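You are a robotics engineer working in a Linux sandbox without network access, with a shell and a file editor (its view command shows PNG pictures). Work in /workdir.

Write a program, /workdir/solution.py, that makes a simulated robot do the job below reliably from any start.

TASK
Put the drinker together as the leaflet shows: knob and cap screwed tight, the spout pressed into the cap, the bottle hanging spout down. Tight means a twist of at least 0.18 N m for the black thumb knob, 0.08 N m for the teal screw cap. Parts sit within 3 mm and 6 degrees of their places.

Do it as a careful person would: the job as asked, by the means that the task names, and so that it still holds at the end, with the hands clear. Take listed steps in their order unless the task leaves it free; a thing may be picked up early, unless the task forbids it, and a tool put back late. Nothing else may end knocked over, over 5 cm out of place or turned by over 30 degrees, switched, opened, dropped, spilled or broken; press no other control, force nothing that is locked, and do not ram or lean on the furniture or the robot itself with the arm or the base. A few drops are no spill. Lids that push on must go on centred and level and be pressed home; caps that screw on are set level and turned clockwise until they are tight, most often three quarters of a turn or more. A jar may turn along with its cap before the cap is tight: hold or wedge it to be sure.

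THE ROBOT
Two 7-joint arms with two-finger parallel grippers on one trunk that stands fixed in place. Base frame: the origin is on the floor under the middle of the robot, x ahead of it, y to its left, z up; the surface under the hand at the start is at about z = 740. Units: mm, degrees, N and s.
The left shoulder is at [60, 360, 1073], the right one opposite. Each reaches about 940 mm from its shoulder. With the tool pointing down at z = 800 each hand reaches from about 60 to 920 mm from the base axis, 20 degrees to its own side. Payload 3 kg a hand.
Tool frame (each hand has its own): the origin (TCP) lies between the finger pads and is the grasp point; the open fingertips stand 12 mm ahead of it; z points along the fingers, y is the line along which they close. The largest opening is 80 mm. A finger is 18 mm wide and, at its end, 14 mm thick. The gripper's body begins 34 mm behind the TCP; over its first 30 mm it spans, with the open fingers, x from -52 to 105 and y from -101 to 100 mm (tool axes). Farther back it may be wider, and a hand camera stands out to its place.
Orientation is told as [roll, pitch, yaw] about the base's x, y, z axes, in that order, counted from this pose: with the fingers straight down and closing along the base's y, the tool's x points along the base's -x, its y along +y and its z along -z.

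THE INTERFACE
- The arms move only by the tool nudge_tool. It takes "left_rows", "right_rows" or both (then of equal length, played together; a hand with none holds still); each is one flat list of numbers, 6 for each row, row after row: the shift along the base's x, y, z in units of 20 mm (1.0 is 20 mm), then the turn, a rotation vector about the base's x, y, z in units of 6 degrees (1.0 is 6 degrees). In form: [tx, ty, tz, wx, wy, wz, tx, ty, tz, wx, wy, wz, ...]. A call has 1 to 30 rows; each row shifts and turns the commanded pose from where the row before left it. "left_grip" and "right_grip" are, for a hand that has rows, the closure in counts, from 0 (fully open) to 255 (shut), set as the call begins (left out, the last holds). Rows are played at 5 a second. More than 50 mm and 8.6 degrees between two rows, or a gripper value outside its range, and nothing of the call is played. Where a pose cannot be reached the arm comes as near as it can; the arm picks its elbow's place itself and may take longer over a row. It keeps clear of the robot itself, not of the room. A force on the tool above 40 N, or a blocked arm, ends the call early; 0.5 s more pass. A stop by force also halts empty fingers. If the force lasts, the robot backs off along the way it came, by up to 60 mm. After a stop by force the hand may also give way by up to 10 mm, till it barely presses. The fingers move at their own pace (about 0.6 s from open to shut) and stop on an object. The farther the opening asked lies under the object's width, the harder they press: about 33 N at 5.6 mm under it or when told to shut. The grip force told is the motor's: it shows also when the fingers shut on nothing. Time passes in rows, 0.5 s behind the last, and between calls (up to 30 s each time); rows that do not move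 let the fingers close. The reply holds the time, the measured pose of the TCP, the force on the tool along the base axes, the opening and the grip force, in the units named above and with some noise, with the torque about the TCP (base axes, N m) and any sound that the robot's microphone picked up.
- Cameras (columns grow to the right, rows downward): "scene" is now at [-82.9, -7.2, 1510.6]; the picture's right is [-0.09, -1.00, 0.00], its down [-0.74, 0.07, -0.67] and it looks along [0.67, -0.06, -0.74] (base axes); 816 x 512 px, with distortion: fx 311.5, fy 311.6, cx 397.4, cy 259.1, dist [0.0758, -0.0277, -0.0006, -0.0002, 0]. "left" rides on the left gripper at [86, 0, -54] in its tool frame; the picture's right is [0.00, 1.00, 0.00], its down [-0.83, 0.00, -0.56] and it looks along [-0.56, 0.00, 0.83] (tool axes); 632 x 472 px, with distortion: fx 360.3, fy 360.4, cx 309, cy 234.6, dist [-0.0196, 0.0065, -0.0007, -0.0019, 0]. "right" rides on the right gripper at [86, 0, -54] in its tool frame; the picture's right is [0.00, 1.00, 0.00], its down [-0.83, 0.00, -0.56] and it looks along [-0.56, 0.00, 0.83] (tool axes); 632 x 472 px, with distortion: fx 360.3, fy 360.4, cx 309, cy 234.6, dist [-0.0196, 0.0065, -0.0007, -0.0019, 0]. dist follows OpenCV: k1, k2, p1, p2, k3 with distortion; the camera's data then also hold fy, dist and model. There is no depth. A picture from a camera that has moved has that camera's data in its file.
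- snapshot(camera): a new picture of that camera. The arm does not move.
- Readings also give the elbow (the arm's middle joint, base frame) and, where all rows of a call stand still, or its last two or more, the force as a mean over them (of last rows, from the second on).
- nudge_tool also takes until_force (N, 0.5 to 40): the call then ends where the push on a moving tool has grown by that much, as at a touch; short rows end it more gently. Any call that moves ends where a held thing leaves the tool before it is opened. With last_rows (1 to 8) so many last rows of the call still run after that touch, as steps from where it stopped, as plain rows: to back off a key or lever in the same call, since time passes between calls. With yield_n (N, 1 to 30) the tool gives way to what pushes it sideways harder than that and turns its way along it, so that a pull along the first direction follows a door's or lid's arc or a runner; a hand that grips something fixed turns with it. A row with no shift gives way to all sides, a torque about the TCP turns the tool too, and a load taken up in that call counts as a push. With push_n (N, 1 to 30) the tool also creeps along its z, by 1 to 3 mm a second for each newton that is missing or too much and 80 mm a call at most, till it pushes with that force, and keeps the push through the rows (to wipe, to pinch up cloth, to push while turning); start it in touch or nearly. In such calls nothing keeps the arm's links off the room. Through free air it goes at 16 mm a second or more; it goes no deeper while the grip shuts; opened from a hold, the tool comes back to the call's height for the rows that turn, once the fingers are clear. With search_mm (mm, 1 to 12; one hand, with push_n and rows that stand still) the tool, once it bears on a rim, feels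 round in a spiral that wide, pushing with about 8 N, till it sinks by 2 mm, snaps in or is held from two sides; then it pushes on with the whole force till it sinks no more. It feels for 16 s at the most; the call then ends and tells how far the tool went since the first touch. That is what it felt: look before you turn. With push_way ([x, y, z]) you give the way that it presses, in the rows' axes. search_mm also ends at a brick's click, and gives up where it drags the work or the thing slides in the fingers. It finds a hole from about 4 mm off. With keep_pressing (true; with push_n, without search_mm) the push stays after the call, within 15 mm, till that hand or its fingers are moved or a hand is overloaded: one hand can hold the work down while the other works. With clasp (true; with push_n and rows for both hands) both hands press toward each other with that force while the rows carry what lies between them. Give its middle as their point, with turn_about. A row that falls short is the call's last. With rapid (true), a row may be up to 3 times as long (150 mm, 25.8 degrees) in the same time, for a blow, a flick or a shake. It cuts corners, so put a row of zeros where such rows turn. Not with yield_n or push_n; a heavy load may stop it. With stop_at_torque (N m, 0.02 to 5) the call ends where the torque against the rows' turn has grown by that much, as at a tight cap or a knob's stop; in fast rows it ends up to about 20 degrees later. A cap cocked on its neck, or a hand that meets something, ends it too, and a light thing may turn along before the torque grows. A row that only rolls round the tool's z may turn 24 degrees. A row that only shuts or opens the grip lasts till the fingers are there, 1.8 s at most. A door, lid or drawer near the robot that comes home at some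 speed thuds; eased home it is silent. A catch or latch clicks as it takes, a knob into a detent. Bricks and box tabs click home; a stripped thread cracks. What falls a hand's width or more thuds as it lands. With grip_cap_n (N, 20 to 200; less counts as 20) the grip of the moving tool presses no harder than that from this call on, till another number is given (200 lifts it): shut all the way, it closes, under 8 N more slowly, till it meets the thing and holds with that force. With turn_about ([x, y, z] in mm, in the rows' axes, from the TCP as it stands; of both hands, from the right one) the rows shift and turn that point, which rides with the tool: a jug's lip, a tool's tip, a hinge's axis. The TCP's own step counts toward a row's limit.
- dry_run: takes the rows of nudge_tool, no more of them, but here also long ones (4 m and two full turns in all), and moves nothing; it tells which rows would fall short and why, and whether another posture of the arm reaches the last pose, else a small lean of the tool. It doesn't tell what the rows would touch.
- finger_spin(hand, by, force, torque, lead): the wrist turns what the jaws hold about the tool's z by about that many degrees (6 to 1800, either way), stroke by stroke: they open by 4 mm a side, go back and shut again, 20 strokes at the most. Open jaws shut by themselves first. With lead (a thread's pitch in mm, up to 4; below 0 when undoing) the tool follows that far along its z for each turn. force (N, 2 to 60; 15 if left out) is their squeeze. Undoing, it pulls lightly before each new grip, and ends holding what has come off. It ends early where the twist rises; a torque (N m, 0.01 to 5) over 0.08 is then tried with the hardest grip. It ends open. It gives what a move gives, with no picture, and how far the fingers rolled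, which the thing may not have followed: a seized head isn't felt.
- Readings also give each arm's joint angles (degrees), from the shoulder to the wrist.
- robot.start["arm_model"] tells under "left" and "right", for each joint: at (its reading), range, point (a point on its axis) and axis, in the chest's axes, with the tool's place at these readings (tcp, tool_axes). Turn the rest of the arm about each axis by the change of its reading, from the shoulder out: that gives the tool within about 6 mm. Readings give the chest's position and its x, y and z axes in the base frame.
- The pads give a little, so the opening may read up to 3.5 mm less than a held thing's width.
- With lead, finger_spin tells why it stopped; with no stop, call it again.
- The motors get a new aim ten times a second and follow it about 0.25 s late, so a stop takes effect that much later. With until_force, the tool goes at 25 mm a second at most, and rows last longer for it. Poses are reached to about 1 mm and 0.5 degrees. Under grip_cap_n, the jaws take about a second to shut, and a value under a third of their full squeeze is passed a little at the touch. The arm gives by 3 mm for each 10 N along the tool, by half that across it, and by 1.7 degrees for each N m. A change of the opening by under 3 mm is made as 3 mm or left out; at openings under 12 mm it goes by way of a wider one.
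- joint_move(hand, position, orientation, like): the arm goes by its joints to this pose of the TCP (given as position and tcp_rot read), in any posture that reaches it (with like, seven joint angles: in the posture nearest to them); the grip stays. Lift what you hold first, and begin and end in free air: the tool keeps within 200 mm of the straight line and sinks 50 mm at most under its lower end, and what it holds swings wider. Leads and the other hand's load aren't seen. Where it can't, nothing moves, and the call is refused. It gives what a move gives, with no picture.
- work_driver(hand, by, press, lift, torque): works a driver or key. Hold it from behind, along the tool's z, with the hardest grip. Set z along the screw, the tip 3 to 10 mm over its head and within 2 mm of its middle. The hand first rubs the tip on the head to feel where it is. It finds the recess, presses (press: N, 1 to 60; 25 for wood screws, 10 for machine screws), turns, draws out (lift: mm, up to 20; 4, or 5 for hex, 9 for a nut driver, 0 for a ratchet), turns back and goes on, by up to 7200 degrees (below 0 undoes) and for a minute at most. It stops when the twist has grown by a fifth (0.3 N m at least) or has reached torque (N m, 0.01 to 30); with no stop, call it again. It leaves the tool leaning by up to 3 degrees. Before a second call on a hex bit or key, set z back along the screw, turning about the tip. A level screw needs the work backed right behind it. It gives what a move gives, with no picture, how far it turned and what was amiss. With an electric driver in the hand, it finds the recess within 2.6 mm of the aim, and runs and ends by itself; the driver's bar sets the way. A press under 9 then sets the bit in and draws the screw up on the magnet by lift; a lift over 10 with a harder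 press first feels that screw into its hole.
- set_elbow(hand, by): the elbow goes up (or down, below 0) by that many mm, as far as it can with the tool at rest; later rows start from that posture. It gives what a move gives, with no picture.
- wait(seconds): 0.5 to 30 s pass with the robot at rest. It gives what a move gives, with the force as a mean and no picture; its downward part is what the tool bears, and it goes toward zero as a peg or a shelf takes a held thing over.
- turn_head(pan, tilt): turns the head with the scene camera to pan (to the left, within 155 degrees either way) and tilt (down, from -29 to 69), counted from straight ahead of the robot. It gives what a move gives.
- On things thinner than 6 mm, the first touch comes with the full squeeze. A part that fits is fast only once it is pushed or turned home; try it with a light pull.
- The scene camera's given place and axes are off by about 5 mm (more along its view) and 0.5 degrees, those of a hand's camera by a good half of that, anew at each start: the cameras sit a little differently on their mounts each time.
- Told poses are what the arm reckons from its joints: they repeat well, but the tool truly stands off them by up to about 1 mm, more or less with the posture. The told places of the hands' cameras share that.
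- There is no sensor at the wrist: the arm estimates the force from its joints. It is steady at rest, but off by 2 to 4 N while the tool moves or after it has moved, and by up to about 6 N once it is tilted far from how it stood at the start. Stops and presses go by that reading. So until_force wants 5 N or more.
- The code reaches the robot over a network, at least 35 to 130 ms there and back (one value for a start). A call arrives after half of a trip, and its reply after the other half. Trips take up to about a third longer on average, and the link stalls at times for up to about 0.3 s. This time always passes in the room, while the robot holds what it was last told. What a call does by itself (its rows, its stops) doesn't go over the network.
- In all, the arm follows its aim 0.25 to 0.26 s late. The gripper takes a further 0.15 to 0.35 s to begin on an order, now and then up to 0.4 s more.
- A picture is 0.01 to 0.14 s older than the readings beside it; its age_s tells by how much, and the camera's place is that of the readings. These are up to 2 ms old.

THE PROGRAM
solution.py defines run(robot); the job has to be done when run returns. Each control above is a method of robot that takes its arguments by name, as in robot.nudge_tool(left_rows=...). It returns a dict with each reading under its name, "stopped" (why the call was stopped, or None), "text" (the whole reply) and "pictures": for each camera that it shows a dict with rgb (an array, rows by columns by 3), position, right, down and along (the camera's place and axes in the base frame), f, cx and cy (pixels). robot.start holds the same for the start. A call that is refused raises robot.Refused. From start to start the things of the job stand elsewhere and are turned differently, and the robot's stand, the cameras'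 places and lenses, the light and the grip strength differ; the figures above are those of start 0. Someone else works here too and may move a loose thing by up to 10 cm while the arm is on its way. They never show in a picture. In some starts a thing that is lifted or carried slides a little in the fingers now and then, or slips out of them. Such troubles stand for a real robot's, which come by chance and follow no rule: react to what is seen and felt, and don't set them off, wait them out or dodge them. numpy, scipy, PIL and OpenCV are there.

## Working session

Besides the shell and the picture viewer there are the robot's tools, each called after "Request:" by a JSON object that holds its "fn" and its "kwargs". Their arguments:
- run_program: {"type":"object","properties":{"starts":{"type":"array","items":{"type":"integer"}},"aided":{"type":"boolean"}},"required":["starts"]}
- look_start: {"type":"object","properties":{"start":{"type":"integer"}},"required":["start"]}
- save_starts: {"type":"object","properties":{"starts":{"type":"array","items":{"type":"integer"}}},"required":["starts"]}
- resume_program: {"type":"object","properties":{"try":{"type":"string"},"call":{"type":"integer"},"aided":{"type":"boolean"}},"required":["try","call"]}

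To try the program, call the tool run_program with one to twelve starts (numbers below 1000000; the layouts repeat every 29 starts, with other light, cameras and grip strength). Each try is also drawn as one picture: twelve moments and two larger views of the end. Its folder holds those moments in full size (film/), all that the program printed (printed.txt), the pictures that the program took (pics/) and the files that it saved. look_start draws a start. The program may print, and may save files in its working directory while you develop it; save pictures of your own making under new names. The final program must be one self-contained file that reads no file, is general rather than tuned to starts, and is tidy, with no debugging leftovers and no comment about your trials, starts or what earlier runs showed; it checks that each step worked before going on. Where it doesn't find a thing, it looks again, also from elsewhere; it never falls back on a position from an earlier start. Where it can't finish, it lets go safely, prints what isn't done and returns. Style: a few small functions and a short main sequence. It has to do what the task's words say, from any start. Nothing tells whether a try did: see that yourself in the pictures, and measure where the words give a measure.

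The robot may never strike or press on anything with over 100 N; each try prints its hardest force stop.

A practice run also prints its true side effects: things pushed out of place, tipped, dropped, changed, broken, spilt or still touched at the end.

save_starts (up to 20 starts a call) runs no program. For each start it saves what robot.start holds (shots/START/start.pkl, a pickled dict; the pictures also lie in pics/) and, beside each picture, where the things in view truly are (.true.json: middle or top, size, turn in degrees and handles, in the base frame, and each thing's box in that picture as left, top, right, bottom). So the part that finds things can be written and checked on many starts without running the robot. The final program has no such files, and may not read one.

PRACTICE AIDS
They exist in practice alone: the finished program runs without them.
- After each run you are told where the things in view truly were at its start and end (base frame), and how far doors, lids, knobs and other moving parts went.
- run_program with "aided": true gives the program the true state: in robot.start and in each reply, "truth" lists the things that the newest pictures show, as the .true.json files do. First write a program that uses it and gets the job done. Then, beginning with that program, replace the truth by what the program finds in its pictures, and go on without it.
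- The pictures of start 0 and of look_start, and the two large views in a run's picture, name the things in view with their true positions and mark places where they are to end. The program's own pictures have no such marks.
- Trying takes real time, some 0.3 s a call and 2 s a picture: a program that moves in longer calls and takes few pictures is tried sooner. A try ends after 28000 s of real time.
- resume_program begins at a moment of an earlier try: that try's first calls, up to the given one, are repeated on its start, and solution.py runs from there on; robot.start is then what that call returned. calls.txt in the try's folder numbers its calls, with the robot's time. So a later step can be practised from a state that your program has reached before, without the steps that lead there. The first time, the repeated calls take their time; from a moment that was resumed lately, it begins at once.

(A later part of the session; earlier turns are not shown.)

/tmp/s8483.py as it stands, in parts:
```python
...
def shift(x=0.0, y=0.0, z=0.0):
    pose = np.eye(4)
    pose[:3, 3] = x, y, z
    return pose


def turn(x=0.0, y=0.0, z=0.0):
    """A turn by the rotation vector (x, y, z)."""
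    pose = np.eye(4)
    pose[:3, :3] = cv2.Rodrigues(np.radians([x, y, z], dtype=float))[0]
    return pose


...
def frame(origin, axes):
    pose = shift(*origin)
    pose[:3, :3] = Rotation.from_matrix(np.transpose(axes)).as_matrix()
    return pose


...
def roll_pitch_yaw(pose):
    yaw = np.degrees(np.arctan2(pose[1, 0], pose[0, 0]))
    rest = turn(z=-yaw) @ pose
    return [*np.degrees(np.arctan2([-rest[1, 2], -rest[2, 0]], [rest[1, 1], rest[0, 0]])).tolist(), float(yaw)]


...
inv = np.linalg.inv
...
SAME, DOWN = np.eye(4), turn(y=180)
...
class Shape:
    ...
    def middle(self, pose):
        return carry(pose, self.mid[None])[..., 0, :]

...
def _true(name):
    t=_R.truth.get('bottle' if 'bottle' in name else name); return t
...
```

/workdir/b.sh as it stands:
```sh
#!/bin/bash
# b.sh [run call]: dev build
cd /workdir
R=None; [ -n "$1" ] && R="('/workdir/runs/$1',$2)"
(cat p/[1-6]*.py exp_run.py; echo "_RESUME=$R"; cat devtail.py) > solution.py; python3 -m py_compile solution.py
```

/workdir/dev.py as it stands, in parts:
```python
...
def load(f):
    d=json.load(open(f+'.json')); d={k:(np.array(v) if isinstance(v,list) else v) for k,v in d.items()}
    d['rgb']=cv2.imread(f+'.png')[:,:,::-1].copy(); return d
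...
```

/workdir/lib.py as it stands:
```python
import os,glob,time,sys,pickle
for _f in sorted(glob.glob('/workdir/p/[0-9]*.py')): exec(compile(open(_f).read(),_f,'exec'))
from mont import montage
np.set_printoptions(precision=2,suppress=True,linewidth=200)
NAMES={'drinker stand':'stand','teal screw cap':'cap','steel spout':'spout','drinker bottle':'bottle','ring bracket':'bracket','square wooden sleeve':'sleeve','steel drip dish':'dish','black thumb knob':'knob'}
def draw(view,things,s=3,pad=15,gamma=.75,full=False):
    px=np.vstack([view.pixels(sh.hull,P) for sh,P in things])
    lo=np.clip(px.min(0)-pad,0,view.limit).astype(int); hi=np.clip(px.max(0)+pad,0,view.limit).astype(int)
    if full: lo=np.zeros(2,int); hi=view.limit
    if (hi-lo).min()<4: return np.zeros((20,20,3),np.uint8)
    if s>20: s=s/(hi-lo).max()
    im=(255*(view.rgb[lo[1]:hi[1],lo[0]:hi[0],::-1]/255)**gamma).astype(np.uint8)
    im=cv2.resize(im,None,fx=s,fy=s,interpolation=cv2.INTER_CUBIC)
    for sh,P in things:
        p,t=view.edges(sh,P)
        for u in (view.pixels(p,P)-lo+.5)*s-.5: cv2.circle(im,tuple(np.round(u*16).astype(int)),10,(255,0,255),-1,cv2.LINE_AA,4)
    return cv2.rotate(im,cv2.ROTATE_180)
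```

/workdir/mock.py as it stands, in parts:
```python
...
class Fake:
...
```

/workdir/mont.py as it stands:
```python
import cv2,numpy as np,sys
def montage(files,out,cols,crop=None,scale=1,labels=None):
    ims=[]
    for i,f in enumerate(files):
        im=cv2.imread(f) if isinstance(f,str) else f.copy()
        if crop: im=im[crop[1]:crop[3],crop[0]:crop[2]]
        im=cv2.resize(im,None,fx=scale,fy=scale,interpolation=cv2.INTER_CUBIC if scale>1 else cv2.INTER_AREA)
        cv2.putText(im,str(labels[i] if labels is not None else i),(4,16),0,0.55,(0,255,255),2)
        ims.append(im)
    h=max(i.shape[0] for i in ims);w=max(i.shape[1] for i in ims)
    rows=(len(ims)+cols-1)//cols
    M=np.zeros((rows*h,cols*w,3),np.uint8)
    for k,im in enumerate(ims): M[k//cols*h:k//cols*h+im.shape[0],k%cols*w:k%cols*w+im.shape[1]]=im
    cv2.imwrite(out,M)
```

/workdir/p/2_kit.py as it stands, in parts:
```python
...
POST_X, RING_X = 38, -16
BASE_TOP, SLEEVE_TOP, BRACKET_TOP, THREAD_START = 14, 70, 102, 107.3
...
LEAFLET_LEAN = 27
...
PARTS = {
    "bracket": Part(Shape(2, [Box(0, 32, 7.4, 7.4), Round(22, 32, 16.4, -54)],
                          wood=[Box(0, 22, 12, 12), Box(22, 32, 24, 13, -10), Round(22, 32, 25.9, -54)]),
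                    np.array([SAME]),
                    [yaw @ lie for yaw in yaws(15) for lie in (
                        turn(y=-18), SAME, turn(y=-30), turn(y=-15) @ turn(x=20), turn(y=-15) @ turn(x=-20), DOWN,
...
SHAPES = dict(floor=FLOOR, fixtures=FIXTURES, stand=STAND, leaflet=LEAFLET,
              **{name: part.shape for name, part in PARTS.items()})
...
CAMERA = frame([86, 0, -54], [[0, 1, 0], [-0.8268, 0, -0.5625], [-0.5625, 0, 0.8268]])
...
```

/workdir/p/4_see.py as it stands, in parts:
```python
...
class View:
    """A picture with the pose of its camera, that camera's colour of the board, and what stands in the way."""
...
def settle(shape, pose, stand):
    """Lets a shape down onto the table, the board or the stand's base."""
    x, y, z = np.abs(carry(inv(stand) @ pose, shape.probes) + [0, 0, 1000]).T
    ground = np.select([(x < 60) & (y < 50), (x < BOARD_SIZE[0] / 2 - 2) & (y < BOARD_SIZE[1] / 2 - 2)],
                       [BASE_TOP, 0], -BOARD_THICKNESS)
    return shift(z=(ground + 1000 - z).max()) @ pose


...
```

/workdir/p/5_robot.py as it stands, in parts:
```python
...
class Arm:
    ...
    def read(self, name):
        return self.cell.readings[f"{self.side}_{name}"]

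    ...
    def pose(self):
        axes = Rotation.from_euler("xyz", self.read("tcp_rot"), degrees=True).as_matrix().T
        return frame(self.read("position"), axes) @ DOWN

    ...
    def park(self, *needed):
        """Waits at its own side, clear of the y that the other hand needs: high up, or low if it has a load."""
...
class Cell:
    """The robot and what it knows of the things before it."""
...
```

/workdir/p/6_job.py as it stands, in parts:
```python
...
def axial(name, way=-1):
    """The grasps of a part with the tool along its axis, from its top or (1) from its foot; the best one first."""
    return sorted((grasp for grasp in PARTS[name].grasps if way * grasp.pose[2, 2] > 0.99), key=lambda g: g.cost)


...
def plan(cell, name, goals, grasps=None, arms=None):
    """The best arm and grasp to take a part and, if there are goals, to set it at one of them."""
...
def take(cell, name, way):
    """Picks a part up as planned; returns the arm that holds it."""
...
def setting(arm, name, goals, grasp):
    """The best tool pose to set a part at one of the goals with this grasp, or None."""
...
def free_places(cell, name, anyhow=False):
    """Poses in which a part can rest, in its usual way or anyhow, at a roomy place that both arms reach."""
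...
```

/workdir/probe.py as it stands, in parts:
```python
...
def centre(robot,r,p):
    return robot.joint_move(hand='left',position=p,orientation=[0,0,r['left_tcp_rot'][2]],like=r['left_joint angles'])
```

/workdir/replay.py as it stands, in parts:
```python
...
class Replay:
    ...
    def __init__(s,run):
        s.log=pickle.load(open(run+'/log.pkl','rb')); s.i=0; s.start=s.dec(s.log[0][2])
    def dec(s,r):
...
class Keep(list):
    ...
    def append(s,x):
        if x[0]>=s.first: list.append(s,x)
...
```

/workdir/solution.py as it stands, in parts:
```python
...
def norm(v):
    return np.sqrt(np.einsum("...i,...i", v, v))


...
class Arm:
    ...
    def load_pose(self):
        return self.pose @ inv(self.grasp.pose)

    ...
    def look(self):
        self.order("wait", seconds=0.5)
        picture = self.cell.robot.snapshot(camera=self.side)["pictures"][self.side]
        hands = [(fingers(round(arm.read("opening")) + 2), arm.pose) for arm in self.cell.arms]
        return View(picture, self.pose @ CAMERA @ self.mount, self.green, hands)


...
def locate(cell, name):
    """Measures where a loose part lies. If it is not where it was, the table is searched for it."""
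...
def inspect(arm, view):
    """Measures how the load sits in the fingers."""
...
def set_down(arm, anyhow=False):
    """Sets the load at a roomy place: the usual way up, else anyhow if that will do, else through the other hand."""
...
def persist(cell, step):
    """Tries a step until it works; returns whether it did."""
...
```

Request:
{"fn": "resume_program", "kwargs": {"try": "036_start543", "call": 246, "aided": true}}

```text
start 543: the program ran to its end; ended at 731 s after 14 calls; force stops 0; side effects: none; picture: runs/037_start543/film.png
truly, at the start (base frame, mm): steel drip dish middle [726.0, 96.0, 764.0], turned 94.0 degrees; square wooden sleeve middle [644.0, 191.0, 785.0], turned 71.0 degrees; ring bracket middle [562.0, 237.0, 773.0], turned -174.0 degrees; drinker bottle middle [702.0, -198.0, 807.0], turned -94.0 degrees; black thumb knob middle [817.0, 272.0, 748.0], turned 109.0 degrees; teal screw cap middle [508.0, -196.0, 769.0], turned 120.0 degrees; steel spout middle [621.0, -201.0, 765.0], turned 73.0 degrees; drinker stand middle [623.0, 10.0, 814.0], turned -90.0 degrees; drinker kit board middle [623.0, 10.0, 759.0], turned -90.0 degrees; drinker leaflet middle [910.0, -41.0, 873.0], turned -93.0 degrees
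truly, at the end (base frame, mm): steel drip dish middle [607.0, 10.0, 778.0], turned -56.0 degrees; square wooden sleeve middle [661.0, 10.0, 799.0], turned -3.0 degrees; ring bracket middle [628.0, 11.0, 843.0], turned -93.0 degrees; drinker bottle middle [702.0, -198.0, 807.0], turned -94.0 degrees; black thumb knob middle [660.0, 10.0, 868.0], turned -24.0 degrees; teal screw cap middle [508.0, -196.0, 769.0], turned 120.0 degrees; steel spout middle [622.0, -201.0, 765.0], turned -15.0 degrees; drinker stand middle [623.0, 10.0, 814.0], turned -91.0 degrees; drinker kit board middle [623.0, 10.0, 759.0], turned -90.0 degrees; drinker leaflet middle [910.0, -41.0, 873.0], turned -93.0 degrees
start [660.6, 10.8, 870.1] [1.0, -0.3, -1.5] [-0.5, -0.6, -1.5] [0.09, -0.22, 0.26] 26.1 37.1 None [('bracket', [628.0, 10.0, 843.0], -89.0, 1), ('r stand', [623.0, 10.0, 814.0], -90.0, 0), ('mb knob', [661.0, 10.0, 868.0], 94.0, 179)] []
spin [659.5, 10.2, 872.5] [-1.5, 1.2, 172.1] [0.5, -1.3, -1.3] [0.2, -0.02, 0.17] 41.0 0.1 None [('bracket', [628.0, 10.0, 843.0], -90.0, 1), ('r stand', [623.0, 10.0, 814.0], -91.0, 0), ('mb knob', [660.0, 10.0, 868.0], 103.0, 179)] ['fingers rolled: 720.0', 'strokes: 6']
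spin [660.4, 9.7, 876.5] [-0.2, 0.2, 171.6] [-1.4, -0.8, -0.2] [0.21, -0.17, 0.24] 39.1 0.0 None [('bracket', [628.0, 11.0, 843.0], -92.0, 1), ('r stand', [623.0, 10.0, 814.0], -91.0, 0), ('mb knob', [660.0, 10.0, 868.0], 102.0, 179)] ['fingers rolled: 720.0', 'strokes: 5']
spin [660.3, 10.8, 876.3] [-0.5, 0.1, 171.3] [-1.4, -0.4, -1.2] [0.13, -0.17, 0.2] 39.1 0.0 None [('bracket', [628.0, 11.0, 843.0], -92.0, 1), ('r stand', [623.0, 10.0, 814.0], -91.0, 0), ('mb knob', [660.0, 10.0, 868.0], 101.0, 179)] ['fingers rolled: 720.0', 'strokes: 5']
spin [661.1, 10.1, 877.5] [-0.3, 0.4, 170.9] [-0.4, 0.1, 0.4] [0.05, 0.08, 0.28] 38.9 0.1 None [('bracket', [628.0, 12.0, 843.0], -93.0, 0), ('r stand', [623.0, 10.0, 814.0], -91.0, 0), ('mb knob', [660.0, 10.0, 868.0], 100.0, 180)] ['fingers rolled: 720.0', 'strokes: 5']
spin [660.5, 10.3, 875.9] [-0.1, 0.2, 170.2] [-1.7, -2.0, 0.2] [0.14, -0.21, -0.02] 38.9 0.1 None [('bracket', [628.0, 12.0, 843.0], -93.0, 0), ('r stand', [623.0, 10.0, 814.0], -91.0, 0), ('mb knob', [660.0, 10.0, 868.0], 97.0, 180)] ['fingers rolled: 720.0', 'strokes: 5']
hard [660.2, 9.8, 877.4] [0.0, 0.1, 171.0] [-0.1, -0.8, -0.2] [0.21, -0.22, 0.18] 38.5 0.0 None [('bracket', [628.0, 11.0, 843.0], -93.0, 0), ('r stand', [623.0, 10.0, 814.0], -91.0, 0), ('mb knob', [660.0, 10.0, 868.0], 36.0, 180)] ['fingers rolled: 60.0', 'strokes: 2']
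hard [660.4, 10.8, 876.2] [0.1, 0.0, 111.2] [0.0, 0.6, 0.3] [-0.02, 0.03, 0.05] 38.5 0.1 None [('bracket', [628.0, 11.0, 843.0], -93.0, 0), ('r stand', [623.0, 10.0, 814.0], -91.0, 0), ('mb knob', [660.0, 10.0, 868.0], -24.0, 180)] ['fingers rolled: 60.0', 'strokes: 1']
```

```bash
cd /workdir && cp final_v3.py solution.py; ls shots | wc -l; ls shots | sort -n | paste -sd' ' | cut -c1-600; sed -n 1,80p mock.py
```

```text
29
0 1 2 3 4 5 6 7 8 9 10 11 12 13 14 15 16 17 18 19 20 21 22 23 24 25 26 27 28
"""mock.py first last: the motion logic on random layouts with ideal perception"""
exec(open("/workdir/lib.py").read())
import traceback
START=pickle.load(open('bench/cell133.pk','rb'))['start']
class Fake:
    class Refused(Exception): pass
    def __init__(s): s.start=dict(START); s.r=dict(START); s.notes=[]; s.width=None; s.n=0
    def put(s,side,P,like):
        arm=s.cell.arms[side=='right']; j,room=arm.chain.approach(P[None],np.array([like],float),30)
        if room[0]<0: s.notes.append(f'unreach {side} {P[:3,3].round()} {np.round(roll_pitch_yaw(P@DOWN))} in {[f.name for f in traceback.extract_stack()[-7:-3]]}')
        if abs(P[1,3]-s.cell.stand[1,3])>545: s.notes.append(f'T:wall {P[1,3]-s.cell.stand[1,3]:.0f}')
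        s.r[side+'_position']=P[:3,3].tolist(); s.r[side+'_tcp_rot']=roll_pitch_yaw(P@DOWN); s.r[side+'_joint angles']=j[0].tolist()
    def reply(s,stopped=None): s.n+=1; return dict(s.r,stopped=stopped,heard='snap')
    def joint_move(s,hand,position,orientation,like):
        s.put(hand,frame(position,Rotation.from_euler('xyz',orientation,degrees=True).as_matrix().T)@DOWN,like); return s.reply()
    def nudge_tool(s,**k):
        side='left' if 'left_rows' in k else 'right'; arm=s.cell.arms[side=='right']
        w=np.reshape(k[side+'_rows'],(-1,6)).sum(0)*[20,20,20,6,6,6]
        if np.abs(w).max()>0:
            P=arm.pose; Q=turn(*w[3:])@P; Q[:3,3]=P[:3,3]+w[:3]; s.put(side,Q,arm.read('joint angles'))
        if side+'_grip' in k: g=k[side+'_grip']; s.r[side+'_opening']=s.width if g==255 else 80*(1-g/255)
        return s.reply()
    def finger_spin(s,hand,**k): s.r[hand+'_opening']=s.width+13; return s.reply('twist')
    def wait(s,**k): return s.reply()
class V:
    def __init__(s,eye): s.eye=eye; s.screens=[None,None]
Arm.look=lambda s:V((s.pose@CAMERA)[:3,3])
judge=lambda shape,poses,*a,**k:Fit(1,poses[0])
refine=lambda shape,pose,*a,**k:Fit(1,pose)
in_hand=lambda shape,tool,grasp,views:Fit(1,tool@inv(grasp))
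find_loose_parts=lambda *a:None
measure=lambda cell,name,views:Fit(1,settle(SHAPES[name],cell.places[name],cell.stand))
_clasp=clasp
def clasp(arm,name,grasp,pose): arm.cell.robot.width=grasp.width-1; _clasp(arm,name,grasp,pose)
_re=rearrange
def rearrange(cell,name): cell.robot.notes.append('re-'+name); _re(cell,name)
def _ti(s,m): Exception.__init__(s,m); ROB.notes.append('T:'+m)
Trouble.__init__=_ti
def layout(seed):
    rng=np.random.default_rng(seed); S=shift(rng.choice([473,523,523,573,573,623,623,673]),rng.choice([-90,-40,10,60,110]),757)
    P=dict(floor=S,fixtures=S,stand=S,leaflet=S@shift(rng.uniform(195,225),rng.uniform(-100,100),-17)@turn(z=rng.uniform(-8,8))@turn(y=LEAFLET_LEAN))
    span=dict(bracket=(-100,360),sleeve=(-190,350),bottle=(-320,170),dish=(-110,330),knob=(-50,340),cap=(-300,130),spout=(-330,60))
    for n,(a,b) in span.items():
        while 1:
            lie=turn(z=rng.uniform(0,360))@(turn(y=90) if n=='spout' else turn(y=-18) if n=='bracket' else SAME)
            p=settle(SHAPES[n],S@shift(rng.uniform(-140,140),rng.uniform(a,b),0)@shift(*-SHAPES[n].middle(lie))@lie,S)
            if all(SHAPES[n].gap(p[None],SHAPES[m],q)[0]>(12 if m in('fixtures','stand') else 25) for m,q in P.items() if m!='floor'): P[n]=p; break
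    return P
def one(seed):
    global ROB
    ROB=Fake(); cell=ROB.cell=Cell(ROB); cell.places=layout(seed); t=time.time()
    todo=list(STEPS)[1:]; import io,contextlib
    with contextlib.redirect_stdout(io.StringIO()):
        for a in cell.arms: a.park()
        while todo and persist(cell,STEPS[todo[0]]): todo.pop(0)
    from collections import Counter
    print(seed,cell.stand[:2,3],'OK' if not todo else 'FAIL '+todo[0],ROB.n,f'{time.time()-t:.0f}s',dict(Counter(ROB.notes)) or '',flush=True)
    return cell
if __name__=='__main__':
    for seed in range(int(sys.argv[1]),int(sys.argv[2])):
        try: one(seed)
        except Exception: print(seed,traceback.format_exc()[-400:])
```

```bash
cd /workdir && cmp solution.py final_v3.py && echo "solution = v3"; cat lib.py; cat p/1_geo.py | sed -n 1,204p; ls bench fbench | head -40
```

```text
solution = v3
import os,glob,time,sys,pickle
for _f in sorted(glob.glob('/workdir/p/[0-9]*.py')): exec(compile(open(_f).read(),_f,'exec'))
from mont import montage
np.set_printoptions(precision=2,suppress=True,linewidth=200)
NAMES={'drinker stand':'stand','teal screw cap':'cap','steel spout':'spout','drinker bottle':'bottle','ring bracket':'bracket','square wooden sleeve':'sleeve','steel drip dish':'dish','black thumb knob':'knob'}
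def draw(view,things,s=3,pad=15,gamma=.75,full=False):
    px=np.vstack([view.pixels(sh.hull,P) for sh,P in things])
    lo=np.clip(px.min(0)-pad,0,view.limit).astype(int); hi=np.clip(px.max(0)+pad,0,view.limit).astype(int)
    if full: lo=np.zeros(2,int); hi=view.limit
    if (hi-lo).min()<4: return np.zeros((20,20,3),np.uint8)
    if s>20: s=s/(hi-lo).max()
    im=(255*(view.rgb[lo[1]:hi[1],lo[0]:hi[0],::-1]/255)**gamma).astype(np.uint8)
    im=cv2.resize(im,None,fx=s,fy=s,interpolation=cv2.INTER_CUBIC)
    for sh,P in things:
        p,t=view.edges(sh,P)
        for u in (view.pixels(p,P)-lo+.5)*s-.5: cv2.circle(im,tuple(np.round(u*16).astype(int)),10,(255,0,255),-1,cv2.LINE_AA,4)
    return cv2.rotate(im,cv2.ROTATE_180)
"""Puts the drinker together: dish, sleeve, bracket, knob, cap, spout, and the bottle hung spout down.

The parts are found by their colours and measured by fitting their edges in the hand cameras' pictures.
Grasps are chosen against a model of everything on the table. Units: mm, degrees, N and N m.
"""
from collections import namedtuple
from functools import cached_property, lru_cache, partial

import cv2
import numpy as np
from scipy.spatial.transform import Rotation


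class Trouble(Exception):
    """A step did not work as planned."""


class Refusal(Trouble):
    """The robot would not do what it was told."""


# ---------------------------------------------------------------- poses (4 x 4)

def shift(x=0.0, y=0.0, z=0.0):
    pose = np.eye(4)
    pose[:3, 3] = x, y, z
    return pose


def turn(x=0.0, y=0.0, z=0.0):
    """A turn by the rotation vector (x, y, z)."""
    pose = np.eye(4)
    pose[:3, :3] = cv2.Rodrigues(np.radians([x, y, z], dtype=float))[0]
    return pose


def twists(sixes):
    """Poses from rows of a shift and a rotation vector."""
    poses = np.tile(SAME, (len(sixes), 1, 1))
    poses[:, :3, :3], poses[:, :3, 3] = Rotation.from_rotvec(sixes[:, 3:], degrees=True).as_matrix(), sixes[:, :3]
    return poses


def frame(origin, axes):
    pose = shift(*origin)
    pose[:3, :3] = Rotation.from_matrix(np.transpose(axes)).as_matrix()
    return pose


def carry(pose, points):
    return points @ pose[..., :3, :3].swapaxes(-1, -2) + pose[..., None, :3, 3]


def rotvec(pose):
    return Rotation.from_matrix(pose[..., :3, :3]).as_rotvec(degrees=True)


def roll_pitch_yaw(pose):
    yaw = np.degrees(np.arctan2(pose[1, 0], pose[0, 0]))
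    rest = turn(z=-yaw) @ pose
    return [*np.degrees(np.arctan2([-rest[1, 2], -rest[2, 0]], [rest[1, 1], rest[0, 0]])).tolist(), float(yaw)]


def angle(a, b):
    return np.degrees(np.arccos(np.clip(np.sum(a * b, -1), -1, 1)))


def norm(v):
    return np.sqrt(np.einsum("...i,...i", v, v))


def unit(v):
    return v / norm(v)[..., None]


def yaws(step):
    return np.array([turn(z=yaw) for yaw in range(0, 360, step)])


inv = np.linalg.inv
UP = np.array([0.0, 0.0, 1.0])
SAME, DOWN = np.eye(4), turn(y=180)


# ---------------------------------------------------------------- shapes

class Box:
    def __init__(self, z0, z1, hx, hy, x=0.0, y=0.0):
        self.mid, self.half = np.array([x, y, (z0 + z1) / 2]), np.array([hx, hy, (z1 - z0) / 2])
        self.hull = self.mid + self.half * [[x, y, z] for z in (-1, 1) for y in (-1, 1) for x in (-1, 1)]

    def distance(self, p):
        q = np.abs(p - self.mid) - self.half
        return norm(np.maximum(q, 0)) + np.minimum(np.maximum(np.maximum(q[..., 0], q[..., 1]), q[..., 2]), 0)

    def edges(self, step):
        """Yields the points and the tangents of each edge."""
        for k, tangent in enumerate(np.eye(3)):
            n = max(2, int(2 * self.half[k] / step))
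            for corner in self.hull[self.hull[:, k] < self.mid[k]]:
                along = 2 * self.half[k] * (np.arange(n) + 0.5) / n
                yield corner + along[:, None] * tangent, np.tile(tangent, (n, 1))

    def outline(self, step, eye):
        return []


class Round:
    """A cylinder along z."""

    def __init__(self, z0, z1, radius, x=0.0, y=0.0):
        self.z0, self.z1, self.radius, self.foot = z0, z1, radius, np.array([x, y, 0.0])
        self.hull = np.vstack([self.at(z, np.arange(16) * np.pi / 8) for z in (z0, z1)])

    def at(self, z, a):
        return self.foot + np.stack(np.broadcast_arrays(self.radius * np.cos(a), self.radius * np.sin(a), z), -1)

    def distance(self, p):
        side = norm(p[..., :2] - self.foot[:2]) - self.radius
        end = np.maximum(self.z0 - p[..., 2], p[..., 2] - self.z1)
        return np.sqrt(np.maximum(side, 0) ** 2 + np.maximum(end, 0) ** 2) + np.minimum(np.maximum(side, end), 0)

    def edges(self, step):
        a = np.linspace(0, 2 * np.pi, max(8, int(2 * np.pi * self.radius / step)), endpoint=False)
        for z in (self.z0, self.z1):
            yield self.at(z, a), np.stack([-np.sin(a), np.cos(a), 0 * a], -1)

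    def outline(self, step, eye):
        """Yields the two lines along which an eye sees the mantle end."""
        n = max(2, int((self.z1 - self.z0) / step))
        z = self.z0 + (self.z1 - self.z0) * (np.arange(n) + 0.5) / n
        x, y, _ = eye - self.foot
        for side in (-1, 1) if np.hypot(x, y) > self.radius else ():
            yield self.at(z, np.arctan2(y, x) + side * np.arccos(self.radius / np.hypot(x, y))), np.tile(UP, (n, 1))


class Shape:
    """Solids, given by their paint, less holes. Edges are sampled `step` mm apart."""

    def __init__(self, step, holes=(), **paints):
        self.step, self.holes, self.paints = step, list(holes), paints
        self.solids = sum(paints.values(), [])
        self.hull = np.vstack([solid.hull for solid in self.solids])
        self.mid = (self.hull.min(0) + self.hull.max(0)) / 2
        self.size = norm(self.hull - self.mid).max()
        self.probes = np.vstack([self.hull] + [points for solid in self.solids
                                               for points, _ in solid.edges(3 * step + 2)])

    def distance(self, p, solids=None):
        d = np.min([solid.distance(p) for solid in solids or self.solids], 0)
        return np.max([d] + [-hole.distance(p) for hole in self.holes], 0)

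    def middle(self, pose):
        return carry(pose, self.mid[None])[..., 0, :]

    @cached_property
    def creases(self):
        edges = [edge for piece in self.solids + self.holes for edge in piece.edges(self.step)]
        points, tangents = (np.vstack(column) for column in zip(*edges))
        u = np.where(np.abs(tangents[:, 2:]) > 0.5, [1.0, 0, 0], UP)
        a = (np.arange(16)[:, None, None] + 0.5) * np.pi / 8
        solid = (self.distance(points + 0.3 * (np.cos(a) * u + np.sin(a) * np.cross(tangents, u))) < 0).sum(0)
        return points[solid % 8 != 0], tangents[solid % 8 != 0]

    @cached_property
    def skin(self):
        """Points all over the surface, and the number of each one's paint."""
        step = 0.7 * self.step
        ranges = [np.arange(low + step / 2, high, step) for low, high in zip(self.hull.min(0), self.hull.max(0))]
        grid = np.stack(np.meshgrid(*ranges), -1).reshape(-1, 3)
        points = grid[np.abs(self.distance(grid) + 0.4 * step) < 0.6 * step]
        return points, np.argmin([self.distance(points, solids) for solids in self.paints.values()], 0)

    def hides(self, points, eye):
        """Which points lie behind the shape, as seen from the eye."""
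        way = norm(eye - points)
        ray = (eye - points) / way[:, None]
        middle = np.sum((self.mid - points) * ray, 1)
        t, end = np.maximum(middle - self.size, 0.4), np.minimum(middle + self.size, way - 35)
        hit = np.zeros(len(points), bool)
        todo = np.flatnonzero(norm(points + middle[:, None] * ray - self.mid) < self.size)
        for n in range(40):
            todo = todo[~hit[todo] & (t[todo] < end[todo])]
            if not len(todo):
                break
            d = self.distance(points[todo] + t[todo, None] * ray[todo])
            hit[todo] = d < -0.08
            t[todo] += np.maximum(d, 0.4 + 0.1 * n)
        return hit

    def seen_edges(self, eye):
        lines = [line for solid in self.solids for line in solid.outline(self.step, eye)]
        points, tangents = (np.vstack(column) for column in zip(self.creases, *lines))
        seen = ~self.hides(points, eye)
        return points[seen], tangents[seen]

    def gap(self, poses, other, place, far=30.0):
        """The distance, up to `far`, from this shape at each of its poses to another shape."""
        local, gap = inv(place) @ poses, np.full(len(poses), far)
        near = self.distance(other.middle(inv(local))) < other.size + far
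        if near.any():
            gap[near] = np.minimum(other.distance(carry(local[near], self.probes)).min(1),
                                   self.distance(carry(inv(local[near]), other.probes)).min(1))
        return np.minimum(gap, far)
bench:
022_start0.pkl
022_start28.pkl
022_start32.pkl
024_start0.pkl
024_start28.pkl
024_start32.pkl
024_start36.pkl
024_start37.pkl
024_start41.pkl
025_start92.pkl
026_start107.pkl
026_start112.pkl
026_start114.pkl
026_start115.pkl
026_start119.pkl
027_start127.pkl
cell133.pk

fbench:
028_start130.pkl
```

```bash
cd /workdir && python3 - <<'P'
import cv2,glob,numpy as np
from mont import montage
g=lambda im:np.uint8(255*(im/255.)**0.55)
ims=[];lab=[]
for d,fs in (('036_start543',['223_left','229_left','235_left','241_left']),):
    for f in fs:
        im=cv2.imread(f'runs/{d}/pics/{f}.png')
        c=im[160:310,235:385] if f<'230' else im[280:460,220:400]
        ims.append(cv2.resize(g(c),(400,400),interpolation=cv2.INTER_CUBIC)); lab.append(f)
montage(ims,'v/a.png',4,labels=lab)
P
ls runs/032_start340/pics | grep png | sed 's/.png//' | sed -n 38,60p | paste -sd' '; grep -l . shots/*/pics/000_scene.true.json | head -1; python3 - <<'P'
import json,glob
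for s in range(29):
    T={}
    for f in glob.glob(f'/workdir/shots/{s}/pics/*.true.json'):
        j=json.load(open(f)); j=j if isinstance(j,list) else j.get('things',j)
        for t in j: T[t['name']]=t
    print(s,[(n.split()[-1],t['tilt'],t['centre'][2]) for n,t in T.items() if t.get('tilt',0)>5 and n.split()[-1] in('knob','cap','dish','bottle','sleeve')])
P
```

```text
170_left 173_right 177_left 181_left 186_left 193_left 198_left 207_left 210_left 214_left 217_right 222_left 227_left 232_left 238_left 243_left 248_right 265_left 269_right 273_left 276_left 283_right 289_right
shots/0/pics/000_scene.true.json
0 []
1 []
2 []
3 []
4 []
5 []
6 []
7 []
8 []
9 []
10 [('sleeve', 90, 752.0)]
11 []
12 []
13 []
14 []
15 []
16 []
17 []
18 []
19 []
20 []
21 [('knob', 180, 748.0)]
22 []
23 []
24 []
25 []
26 []
27 []
28 []
```

View /workdir/v/a.png

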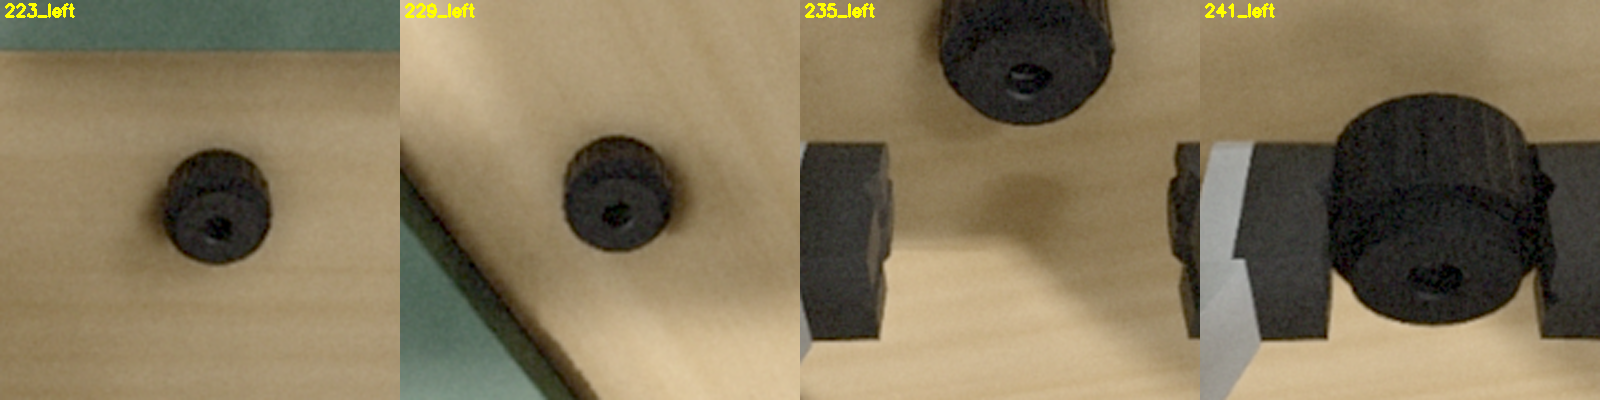

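```bash
cd /workdir && cat replay.py; echo ------; cat fb.py; echo ------; ls -d runs/*/log.pkl | sed 's/runs\///; s/\/log.pkl//' | awk -F'start' '{print $0 "(" $2%29 ")"}' | paste -sd' ' | fold -w 200; nproc; free -g | head -2; grep -h "judge knob" runs/02[56]_start108/trace.txt | head -24
```

```text
"""replay.py RUN [solution]: runs a program on the recorded replies of a run (dev only)"""
import sys,os,pickle,cv2,numpy as np
class Done(BaseException): pass
class Replay:
    replay=True
    class Refused(Exception): pass
    def __init__(s,run):
        s.log=pickle.load(open(run+'/log.pkl','rb')); s.i=0; s.start=s.dec(s.log[0][2])
    def dec(s,r):
        r=dict(r)
        if r.get('pictures'): r['pictures']={c:dict(p,rgb=cv2.imdecode(p['rgb'],1)) for c,p in r['pictures'].items()}
        return r
    def __getattr__(s,name):
        def call(**k):
            s.i+=1
            if s.i>=len(s.log) or s.i>getattr(Replay,'stop',1e9): raise Done
            n,k0,r=s.log[s.i]
            if n!=name: print('DIVERGED at',s.i,n,name); raise Done
            if isinstance(r,str): raise s.Refused(r)
            return s.dec(r)
        return call
class Keep(list):
    def __init__(s,first): s.first=first
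    def append(s,x):
        if x[0]>=s.first: list.append(s,x)
def replay(run,sol=None,stop=1e9,first=1e9):
    run=os.path.abspath(run); g={'__name__':'sol'}; sol=os.path.abspath(sol) if sol else run+'/solution.py'
    exec(compile(open(sol).read(),sol,'exec'),g); g['_SHOW']=Keep(first); Replay.stop=stop
    cwd=os.getcwd(); os.makedirs('/tmp/rp%d'%os.getpid(),exist_ok=True); os.chdir('/tmp/rp%d'%os.getpid())
    try: g['run'](Replay(run))
    except Done: pass
    os.chdir(cwd); return g
------
from lib import *
def unpack(d):
    pic=dict(d,rgb=cv2.imdecode(d['rgb'],1))
    return View(pic,d['pose'],d['green'],[(SHAPES[n] if isinstance(n,str) else fingers(round(n)),P) for n,P in d['screens']])
------
013_start0(0) 014_start58(0) 014_start59(1) 014_start60(2) 014_start62(4) 014_start64(6) 014_start68(10) 014_start71(13) 014_start77(19) 014_start78(20) 014_start79(21) 014_start82(24) 014_start83(25)
 015_start0(0) 015_start28(28) 015_start30(1) 015_start32(3) 016_start28(28) 016_start30(1) 016_start32(3) 016_start36(7) 016_start37(8) 016_start41(12) 017_start28(28) 018_start28(28) 019_start0(0) 0
19_start28(28) 019_start36(7) 019_start41(12) 020_start0(0) 021_start0(0) 022_start0(0) 022_start28(28) 022_start32(3) 022_start41(12) 023_start28(28) 024_start0(0) 024_start28(28) 024_start32(3) 024_
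start36(7) 024_start37(8) 024_start41(12) 025_start100(13) 025_start106(19) 025_start107(20) 025_start108(21) 025_start111(24) 025_start112(25) 025_start88(1) 025_start89(2) 025_start91(4) 025_start92
(5) 025_start93(6) 025_start97(10) 026_start106(19) 026_start107(20) 026_start108(21) 026_start112(25) 026_start114(27) 026_start115(28) 026_start116(0) 026_start117(1) 026_start118(2) 026_start119(3)
 026_start89(2) 026_start93(6) 027_start106(19) 027_start116(0) 027_start117(1) 027_start120(4) 027_start121(5) 027_start123(7) 027_start124(8) 027_start125(9) 027_start127(11) 027_start128(12) 027_st
art89(2) 027_start93(6) 028_start126(10) 028_start127(11) 028_start129(13) 028_start130(14) 028_start131(15) 028_start132(16) 028_start133(17) 028_start134(18) 028_start135(19) 028_start136(20) 028_st
art138(22) 028_start139(23) 029_start130(14) 029_start131(15) 029_start133(17) 029_start138(22) 029_start140(24) 029_start141(25) 029_start142(26) 029_start143(27) 029_start144(28) 029_start145(0) 029
_start146(1) 029_start147(2) 035_start353(5) 035_start401(24) 035_start406(0) 035_start411(5) 035_start416(10) 035_start421(15) 035_start426(20) 035_start431(25)
2
               total        used        free      shared  buff/cache   available
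Mem:               3           0           3           0           0           3
 @17 judge knob n15 v2 score 0.44 err [-2.4 -1.8 -0.1] tilt 0/180 at [817. 272. 748.] 3.4s
 @44 judge knob n1 v2 score 0.40 err [-1.3 -0.1 -2.5] tilt 1/180 at [817. 272. 748.] 0.2s
 @84 judge knob n1 v2 score 0.40 err [-1.3 -0.5 -2.4] tilt 4/180 at [817. 272. 748.] 0.1s
 @129 judge knob n1 v2 score 0.39 err [-0.5  0.1 -2.8] tilt 2/180 at [817. 272. 748.] 0.1s
 @169 judge knob n1 v2 score 0.35 err [-1.  -0.6 -2.3] tilt 1/180 at [817. 272. 748.] 0.2s
 @178 judge knob n13 v2 score 0.41 err [-0.7  0.8 -2.4] tilt 0/180 at [817. 272. 748.] 1.5s
 @183 judge knob n1 v1 score 0.45 err [-0.7  1.6 -2.5] tilt 0/180 at [817. 272. 748.] 0.2s
 @189 judge knob n0 v1 score 0.37 err [-0.4  1.6 -2.7] tilt 0/180 at [817. 272. 778.] 0.4s
 @194 judge knob n0 v1 score 0.30 err [ 0.   2.  -3.1] tilt 0/180 at [661.   8. 893.] 1.0s
 @206 judge knob n2 v2 score 0.34 err [-0.3  0.4 -4.9] tilt 0/179 at [661.  10. 868.] 0.4s
 @214 judge knob n1 v2 score 0.36 err [-0.2 -0.5 -5.3] tilt 1/179 at [661.  10. 868.] 0.1s
 @221 judge knob n13 v2 score 0.22 err [-0.1  0.5 -4.7] tilt 0/179 at [661.  10. 868.] 1.1s
 @225 judge knob n1 v1 score 0.25 err [ 0.1  0.5 -4.5] tilt 0/179 at [661.  10. 868.] 0.2s
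 @240 judge knob n2 v2 score 0.28 err [-0.1  0.4 -4.9] tilt 1/180 at [661.  10. 868.] 0.4s
 @248 judge knob n1 v2 score 0.33 err [-0.1 -0.8 -5.1] tilt 7/180 at [661.  10. 868.] 0.1s
 @255 judge knob n7 v2 score 0.22 err [ 0.   0.2 -4.4] tilt 1/180 at [661.  10. 868.] 0.7s
 @259 judge knob n1 v1 score 0.26 err [-0.5  0.4 -4.3] tilt 1/180 at [661.  10. 868.] 0.2s
 @271 judge knob n2 v2 score 0.29 err [ 0.5 -0.1 -4.5] tilt 2/179 at [660.  10. 868.] 0.3s
 @279 judge knob n1 v2 score 0.35 err [ 0.2 -0.5 -5.5] tilt 1/179 at [660.  10. 868.] 0.1s
 @286 judge knob n11 v2 score 0.24 err [ 0.3  0.1 -4.8] tilt 2/179 at [660.  10. 868.] 1.4s
 @290 judge knob n1 v1 score 0.21 err [ 0.6 -0.1 -4.5] tilt 2/179 at [660.  10. 868.] 0.2s
 @302 judge knob n2 v2 score 0.34 err [ 0.4  0.2 -4.8] tilt 1/180 at [660.  10. 868.] 0.4s
 @310 judge knob n1 v2 score 0.34 err [ 0.2 -0.7 -5.3] tilt 1/180 at [660.  10. 868.] 0.1s
 @317 judge knob n6 v2 score 0.23 err [ 0.1  0.1 -4.8] tilt 1/180 at [660.  10. 868.] 0.6s
```

Request:
{"fn": "save_starts", "kwargs": {"starts": [511,600,601,602,603,604,605,606,607,608,609,610,611,612,613,614,615,616,617,618]}}

```text
shots/511: start.pkl, pics/000_scene.true.json, pics/000_right.true.json, pics/000_left.true.json
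shots/600: start.pkl, pics/000_scene.true.json, pics/000_right.true.json, pics/000_left.true.json
shots/601: start.pkl, pics/000_scene.true.json, pics/000_right.true.json, pics/000_left.true.json
shots/602: start.pkl, pics/000_scene.true.json, pics/000_right.true.json, pics/000_left.true.json
shots/603: start.pkl, pics/000_scene.true.json, pics/000_right.true.json, pics/000_left.true.json
shots/604: start.pkl, pics/000_scene.true.json, pics/000_right.true.json, pics/000_left.true.json
shots/605: start.pkl, pics/000_scene.true.json, pics/000_right.true.json, pics/000_left.true.json
shots/606: start.pkl, pics/000_scene.true.json, pics/000_right.true.json, pics/000_left.true.json
shots/607: start.pkl, pics/000_scene.true.json, pics/000_right.true.json, pics/000_left.true.json
shots/608: start.pkl, pics/000_scene.true.json, pics/000_right.true.json, pics/000_left.true.json
shots/609: start.pkl, pics/000_scene.true.json, pics/000_right.true.json, pics/000_left.true.json
shots/610: start.pkl, pics/000_scene.true.json, pics/000_right.true.json, pics/000_left.true.json
shots/611: start.pkl, pics/000_scene.true.json, pics/000_right.true.json, pics/000_left.true.json
shots/612: start.pkl, pics/000_scene.true.json, pics/000_right.true.json, pics/000_left.true.json
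shots/613: start.pkl, pics/000_scene.true.json, pics/000_right.true.json, pics/000_left.true.json
shots/614: start.pkl, pics/000_scene.true.json, pics/000_right.true.json, pics/000_left.true.json
shots/615: start.pkl, pics/000_scene.true.json, pics/000_right.true.json, pics/000_left.true.json
shots/616: start.pkl, pics/000_scene.true.json, pics/000_right.true.json, pics/000_left.true.json
shots/617: start.pkl, pics/000_scene.true.json, pics/000_right.true.json, pics/000_left.true.json
shots/618: start.pkl, pics/000_scene.true.json, pics/000_right.true.json, pics/000_left.true.json
```

Request:
{"fn": "save_starts", "kwargs": {"starts": [620,621,622,623,624,625,626,627,628,629,630,631,632,633,634,635,636,637,638,639]}}

```text
shots/620: start.pkl, pics/000_scene.true.json, pics/000_right.true.json, pics/000_left.true.json
shots/621: start.pkl, pics/000_scene.true.json, pics/000_right.true.json, pics/000_left.true.json
shots/622: start.pkl, pics/000_scene.true.json, pics/000_right.true.json, pics/000_left.true.json
shots/623: start.pkl, pics/000_scene.true.json, pics/000_right.true.json, pics/000_left.true.json
shots/624: start.pkl, pics/000_scene.true.json, pics/000_right.true.json, pics/000_left.true.json
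shots/625: start.pkl, pics/000_scene.true.json, pics/000_right.true.json, pics/000_left.true.json
shots/626: start.pkl, pics/000_scene.true.json, pics/000_right.true.json, pics/000_left.true.json
shots/627: start.pkl, pics/000_scene.true.json, pics/000_right.true.json, pics/000_left.true.json
shots/628: start.pkl, pics/000_scene.true.json, pics/000_right.true.json, pics/000_left.true.json
shots/629: start.pkl, pics/000_scene.true.json, pics/000_right.true.json, pics/000_left.true.json
shots/630: start.pkl, pics/000_scene.true.json, pics/000_right.true.json, pics/000_left.true.json
shots/631: start.pkl, pics/000_scene.true.json, pics/000_right.true.json, pics/000_left.true.json
shots/632: start.pkl, pics/000_scene.true.json, pics/000_right.true.json, pics/000_left.true.json
shots/633: start.pkl, pics/000_scene.true.json, pics/000_right.true.json, pics/000_left.true.json
shots/634: start.pkl, pics/000_scene.true.json, pics/000_right.true.json, pics/000_left.true.json
shots/635: start.pkl, pics/000_scene.true.json, pics/000_right.true.json, pics/000_left.true.json
shots/636: start.pkl, pics/000_scene.true.json, pics/000_right.true.json, pics/000_left.true.json
shots/637: start.pkl, pics/000_scene.true.json, pics/000_right.true.json, pics/000_left.true.json
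shots/638: start.pkl, pics/000_scene.true.json, pics/000_right.true.json, pics/000_left.true.json
shots/639: start.pkl, pics/000_scene.true.json, pics/000_right.true.json, pics/000_left.true.json
```

Request:
{"fn": "save_starts", "kwargs": {"starts": [640,641,642,643,644,645,646,647,648,649,650,651,652,653,654,655,656,657,658,659]}}

```text
shots/640: start.pkl, pics/000_scene.true.json, pics/000_right.true.json, pics/000_left.true.json
shots/641: start.pkl, pics/000_scene.true.json, pics/000_right.true.json, pics/000_left.true.json
shots/642: start.pkl, pics/000_scene.true.json, pics/000_right.true.json, pics/000_left.true.json
shots/643: start.pkl, pics/000_scene.true.json, pics/000_right.true.json, pics/000_left.true.json
shots/644: start.pkl, pics/000_scene.true.json, pics/000_right.true.json, pics/000_left.true.json
shots/645: start.pkl, pics/000_scene.true.json, pics/000_right.true.json, pics/000_left.true.json
shots/646: start.pkl, pics/000_scene.true.json, pics/000_right.true.json, pics/000_left.true.json
shots/647: start.pkl, pics/000_scene.true.json, pics/000_right.true.json, pics/000_left.true.json
shots/648: start.pkl, pics/000_scene.true.json, pics/000_right.true.json, pics/000_left.true.json
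shots/649: start.pkl, pics/000_scene.true.json, pics/000_right.true.json, pics/000_left.true.json
shots/650: start.pkl, pics/000_scene.true.json, pics/000_right.true.json, pics/000_left.true.json
shots/651: start.pkl, pics/000_scene.true.json, pics/000_right.true.json, pics/000_left.true.json
shots/652: start.pkl, pics/000_scene.true.json, pics/000_right.true.json, pics/000_left.true.json
shots/653: start.pkl, pics/000_scene.true.json, pics/000_right.true.json, pics/000_left.true.json
shots/654: start.pkl, pics/000_scene.true.json, pics/000_right.true.json, pics/000_left.true.json
shots/655: start.pkl, pics/000_scene.true.json, pics/000_right.true.json, pics/000_left.true.json
shots/656: start.pkl, pics/000_scene.true.json, pics/000_right.true.json, pics/000_left.true.json
shots/657: start.pkl, pics/000_scene.true.json, pics/000_right.true.json, pics/000_left.true.json
shots/658: start.pkl, pics/000_scene.true.json, pics/000_right.true.json, pics/000_left.true.json
shots/659: start.pkl, pics/000_scene.true.json, pics/000_right.true.json, pics/000_left.true.json
```

Request:
{"fn": "save_starts", "kwargs": {"starts": [660,661,662,663,664,665,666,667,668,669,670,671,672,673,674,675,676,677,678,679]}}

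```text
shots/660: start.pkl, pics/000_scene.true.json, pics/000_right.true.json, pics/000_left.true.json
shots/661: start.pkl, pics/000_scene.true.json, pics/000_right.true.json, pics/000_left.true.json
shots/662: start.pkl, pics/000_scene.true.json, pics/000_right.true.json, pics/000_left.true.json
shots/663: start.pkl, pics/000_scene.true.json, pics/000_right.true.json, pics/000_left.true.json
shots/664: start.pkl, pics/000_scene.true.json, pics/000_right.true.json, pics/000_left.true.json
shots/665: start.pkl, pics/000_scene.true.json, pics/000_right.true.json, pics/000_left.true.json
shots/666: start.pkl, pics/000_scene.true.json, pics/000_right.true.json, pics/000_left.true.json
shots/667: start.pkl, pics/000_scene.true.json, pics/000_right.true.json, pics/000_left.true.json
shots/668: start.pkl, pics/000_scene.true.json, pics/000_right.true.json, pics/000_left.true.json
shots/669: start.pkl, pics/000_scene.true.json, pics/000_right.true.json, pics/000_left.true.json
shots/670: start.pkl, pics/000_scene.true.json, pics/000_right.true.json, pics/000_left.true.json
shots/671: start.pkl, pics/000_scene.true.json, pics/000_right.true.json, pics/000_left.true.json
shots/672: start.pkl, pics/000_scene.true.json, pics/000_right.true.json, pics/000_left.true.json
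shots/673: start.pkl, pics/000_scene.true.json, pics/000_right.true.json, pics/000_left.true.json
shots/674: start.pkl, pics/000_scene.true.json, pics/000_right.true.json, pics/000_left.true.json
shots/675: start.pkl, pics/000_scene.true.json, pics/000_right.true.json, pics/000_left.true.json
shots/676: start.pkl, pics/000_scene.true.json, pics/000_right.true.json, pics/000_left.true.json
shots/677: start.pkl, pics/000_scene.true.json, pics/000_right.true.json, pics/000_left.true.json
shots/678: start.pkl, pics/000_scene.true.json, pics/000_right.true.json, pics/000_left.true.json
shots/679: start.pkl, pics/000_scene.true.json, pics/000_right.true.json, pics/000_left.true.json
```

```bash
cd /workdir && cat > t63.py <<'P'
import sys; sys.argv=sys.argv[:1]
src=open('mock.py').read().split("if __name__=='__main__'")[0]; exec(src)
import json
def view(f):
    j=json.load(open(f[:-4]+'.json')); j['rgb']=cv2.imread(f)[...,::-1]
    return View(j,frame(j['position'],[j['right'],j['down'],j['along']]))
for n in '390','397','401':
    v=view(f'runs/036_start507/pics/{n}_right.png'); T=v.pose@inv(CAMERA); print(n,T[:3,3],roll_pitch_yaw(T@DOWN))
S=shift(623,10,757)
ROB=Fake(); cell=ROB.cell=Cell(ROB)
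P=dict(floor=S,fixtures=S,stand=S,leaflet=shift(848,107,740)@turn(z=3)@turn(y=LEAFLET_LEAN),dish=S@shift(RING_X,0,BASE_TOP),sleeve=S@shift(POST_X,0,BASE_TOP),bracket=S@shift(POST_X,0,SLEEVE_TOP),knob=S@shift(POST_X,0,BRACKET_TOP))
lie=turn(z=-86)@turn(y=90); P['spout']=settle(SHAPES['spout'],shift(767,-80,765)@shift(*-SHAPES['spout'].middle(lie))@lie,S)
cell.places=P; cell.loose=['spout']
L,R=cell.arms; L.load='shut bottle'; L.grasp=axial('shut bottle',1)[0]; ROB.r['left_opening']=41; cell.readings=ROB.r
for a in cell.arms: a.park()
print('tube',plan(cell,'spout',None,[g for g in PARTS["spout"].grasps if g.pose[2, 0] < -0.99][:1]).cost)
G=free_places(cell,'spout'); print('free',SHAPES['spout'].middle(G[0]))
w=plan(cell,'spout',G); print(w.cost,w.grasp and w.grasp.width,w.pose)
w=plan(cell,'spout',None); print(w.cost,w.grasp and w.grasp.width,w.pose)
arm=take(cell,'spout',w)
for att in range(3):
    cell.attempt=att; G=free_places(cell,'spout'); print(att,SHAPES['spout'].middle(G[0]),setting(arm,'spout',G,arm.grasp) is not None)
P
python3 t63.py
```

```text
390 [764.52 -79.62 801.76] [-0.9168336476017893, 0.032334831535825254, 4.965558386916067]
397 [765.31 -79.12 801.17] [-0.9384073664249167, 0.022268677800452646, 5.914503698173858]
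401 [ 579.72 -199.88 1022.04] [-134.87197558813597, 89.79031796769952, 135.19220932153428]
tube 14.841073388537922
free [ 533.   -150.    765.35]
14.863685796960285 6 [[  0.07  -1.    -0.   767.55]
 [ -1.    -0.07   0.   -87.88]
 [ -0.     0.    -1.   771.85]
 [  0.     0.     0.     1.  ]]
10.652080148650843 6 [[  0.07  -1.    -0.   767.55]
 [ -1.    -0.07   0.   -87.88]
 [ -0.     0.    -1.   771.85]
 [  0.     0.     0.     1.  ]]
0 [ 533.   -150.    765.35] True
1 [ 533.   -150.    765.35] True
2 [ 533.   -150.    765.35] True
```

```bash
cd /workdir && cmp solution.py final_v3.py && cat > exp_run.py <<'P'

_whole=run
def run(robot):
    import pickle
    b=[t for t in robot.start['truth'] if 'bottle' in t['name']]
    if not b or norm(np.array(b[0]['centre'][:2])-[702,-198])>8: return _whole(robot)
    global measure,in_hand,judge
    data=[]
    def pack(v): return dict(rgb=cv2.imencode('.png',np.uint8(v.rgb))[1],f=v.focal[0],fy=v.focal[1],cx=v.centre[0],cy=v.centre[1],dist=v.dist,pose=v.pose,green=v.green,
        screens=[(([n for n,s in SHAPES.items() if s is sh] or [2*sh.solids[0].mid[1]-14.5])[0],P) for sh,P in v.screens])
    m0,h0=measure,in_hand
    def measure(cell,name,views):
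        before=cell.places[name]; f=m0(cell,name,views)
        data.append(dict(kind='measure',name=name,views=[pack(v) for v in views],before=before,stand=cell.stand,fit=tuple(f),truth=_true(name))); return f
    def in_hand(shape,tool,grasp,views):
        f=h0(shape,tool,grasp,views)
        data.append(dict(kind='hand',views=[pack(v) for v in views],tool=tool,grasp=grasp,fit=tuple(f),truth=_true('knob'))); return f
    cell=Cell(robot); persist(cell,get_bearings)
    def once(cell):
        locate(cell,'knob')
        way=plan(cell,'knob',None,axial('knob',-1 if cell.places['knob'][2,2]>0 else 1)[:1])
        arm=take(cell,'knob',way if way.arm else plan(cell,'knob',None))
        if (arm.load_pose[2,2]>0)!=(_true('knob')['tilt']<90):
            print('wrong way up'); arm.grasp=arm.grasp._replace(pose=inv(arm.load_pose@shift(z=16.8+(3 if arm.load_pose[2,2]>0 else 3))@DOWN)@arm.pose); inspect(arm,arm.look())
        set_down(arm)
    for n in range(2): persist(cell,once)
    pickle.dump(data,open('knob.pkl','wb'))
P
./b.sh && echo built
```

```text
built
```

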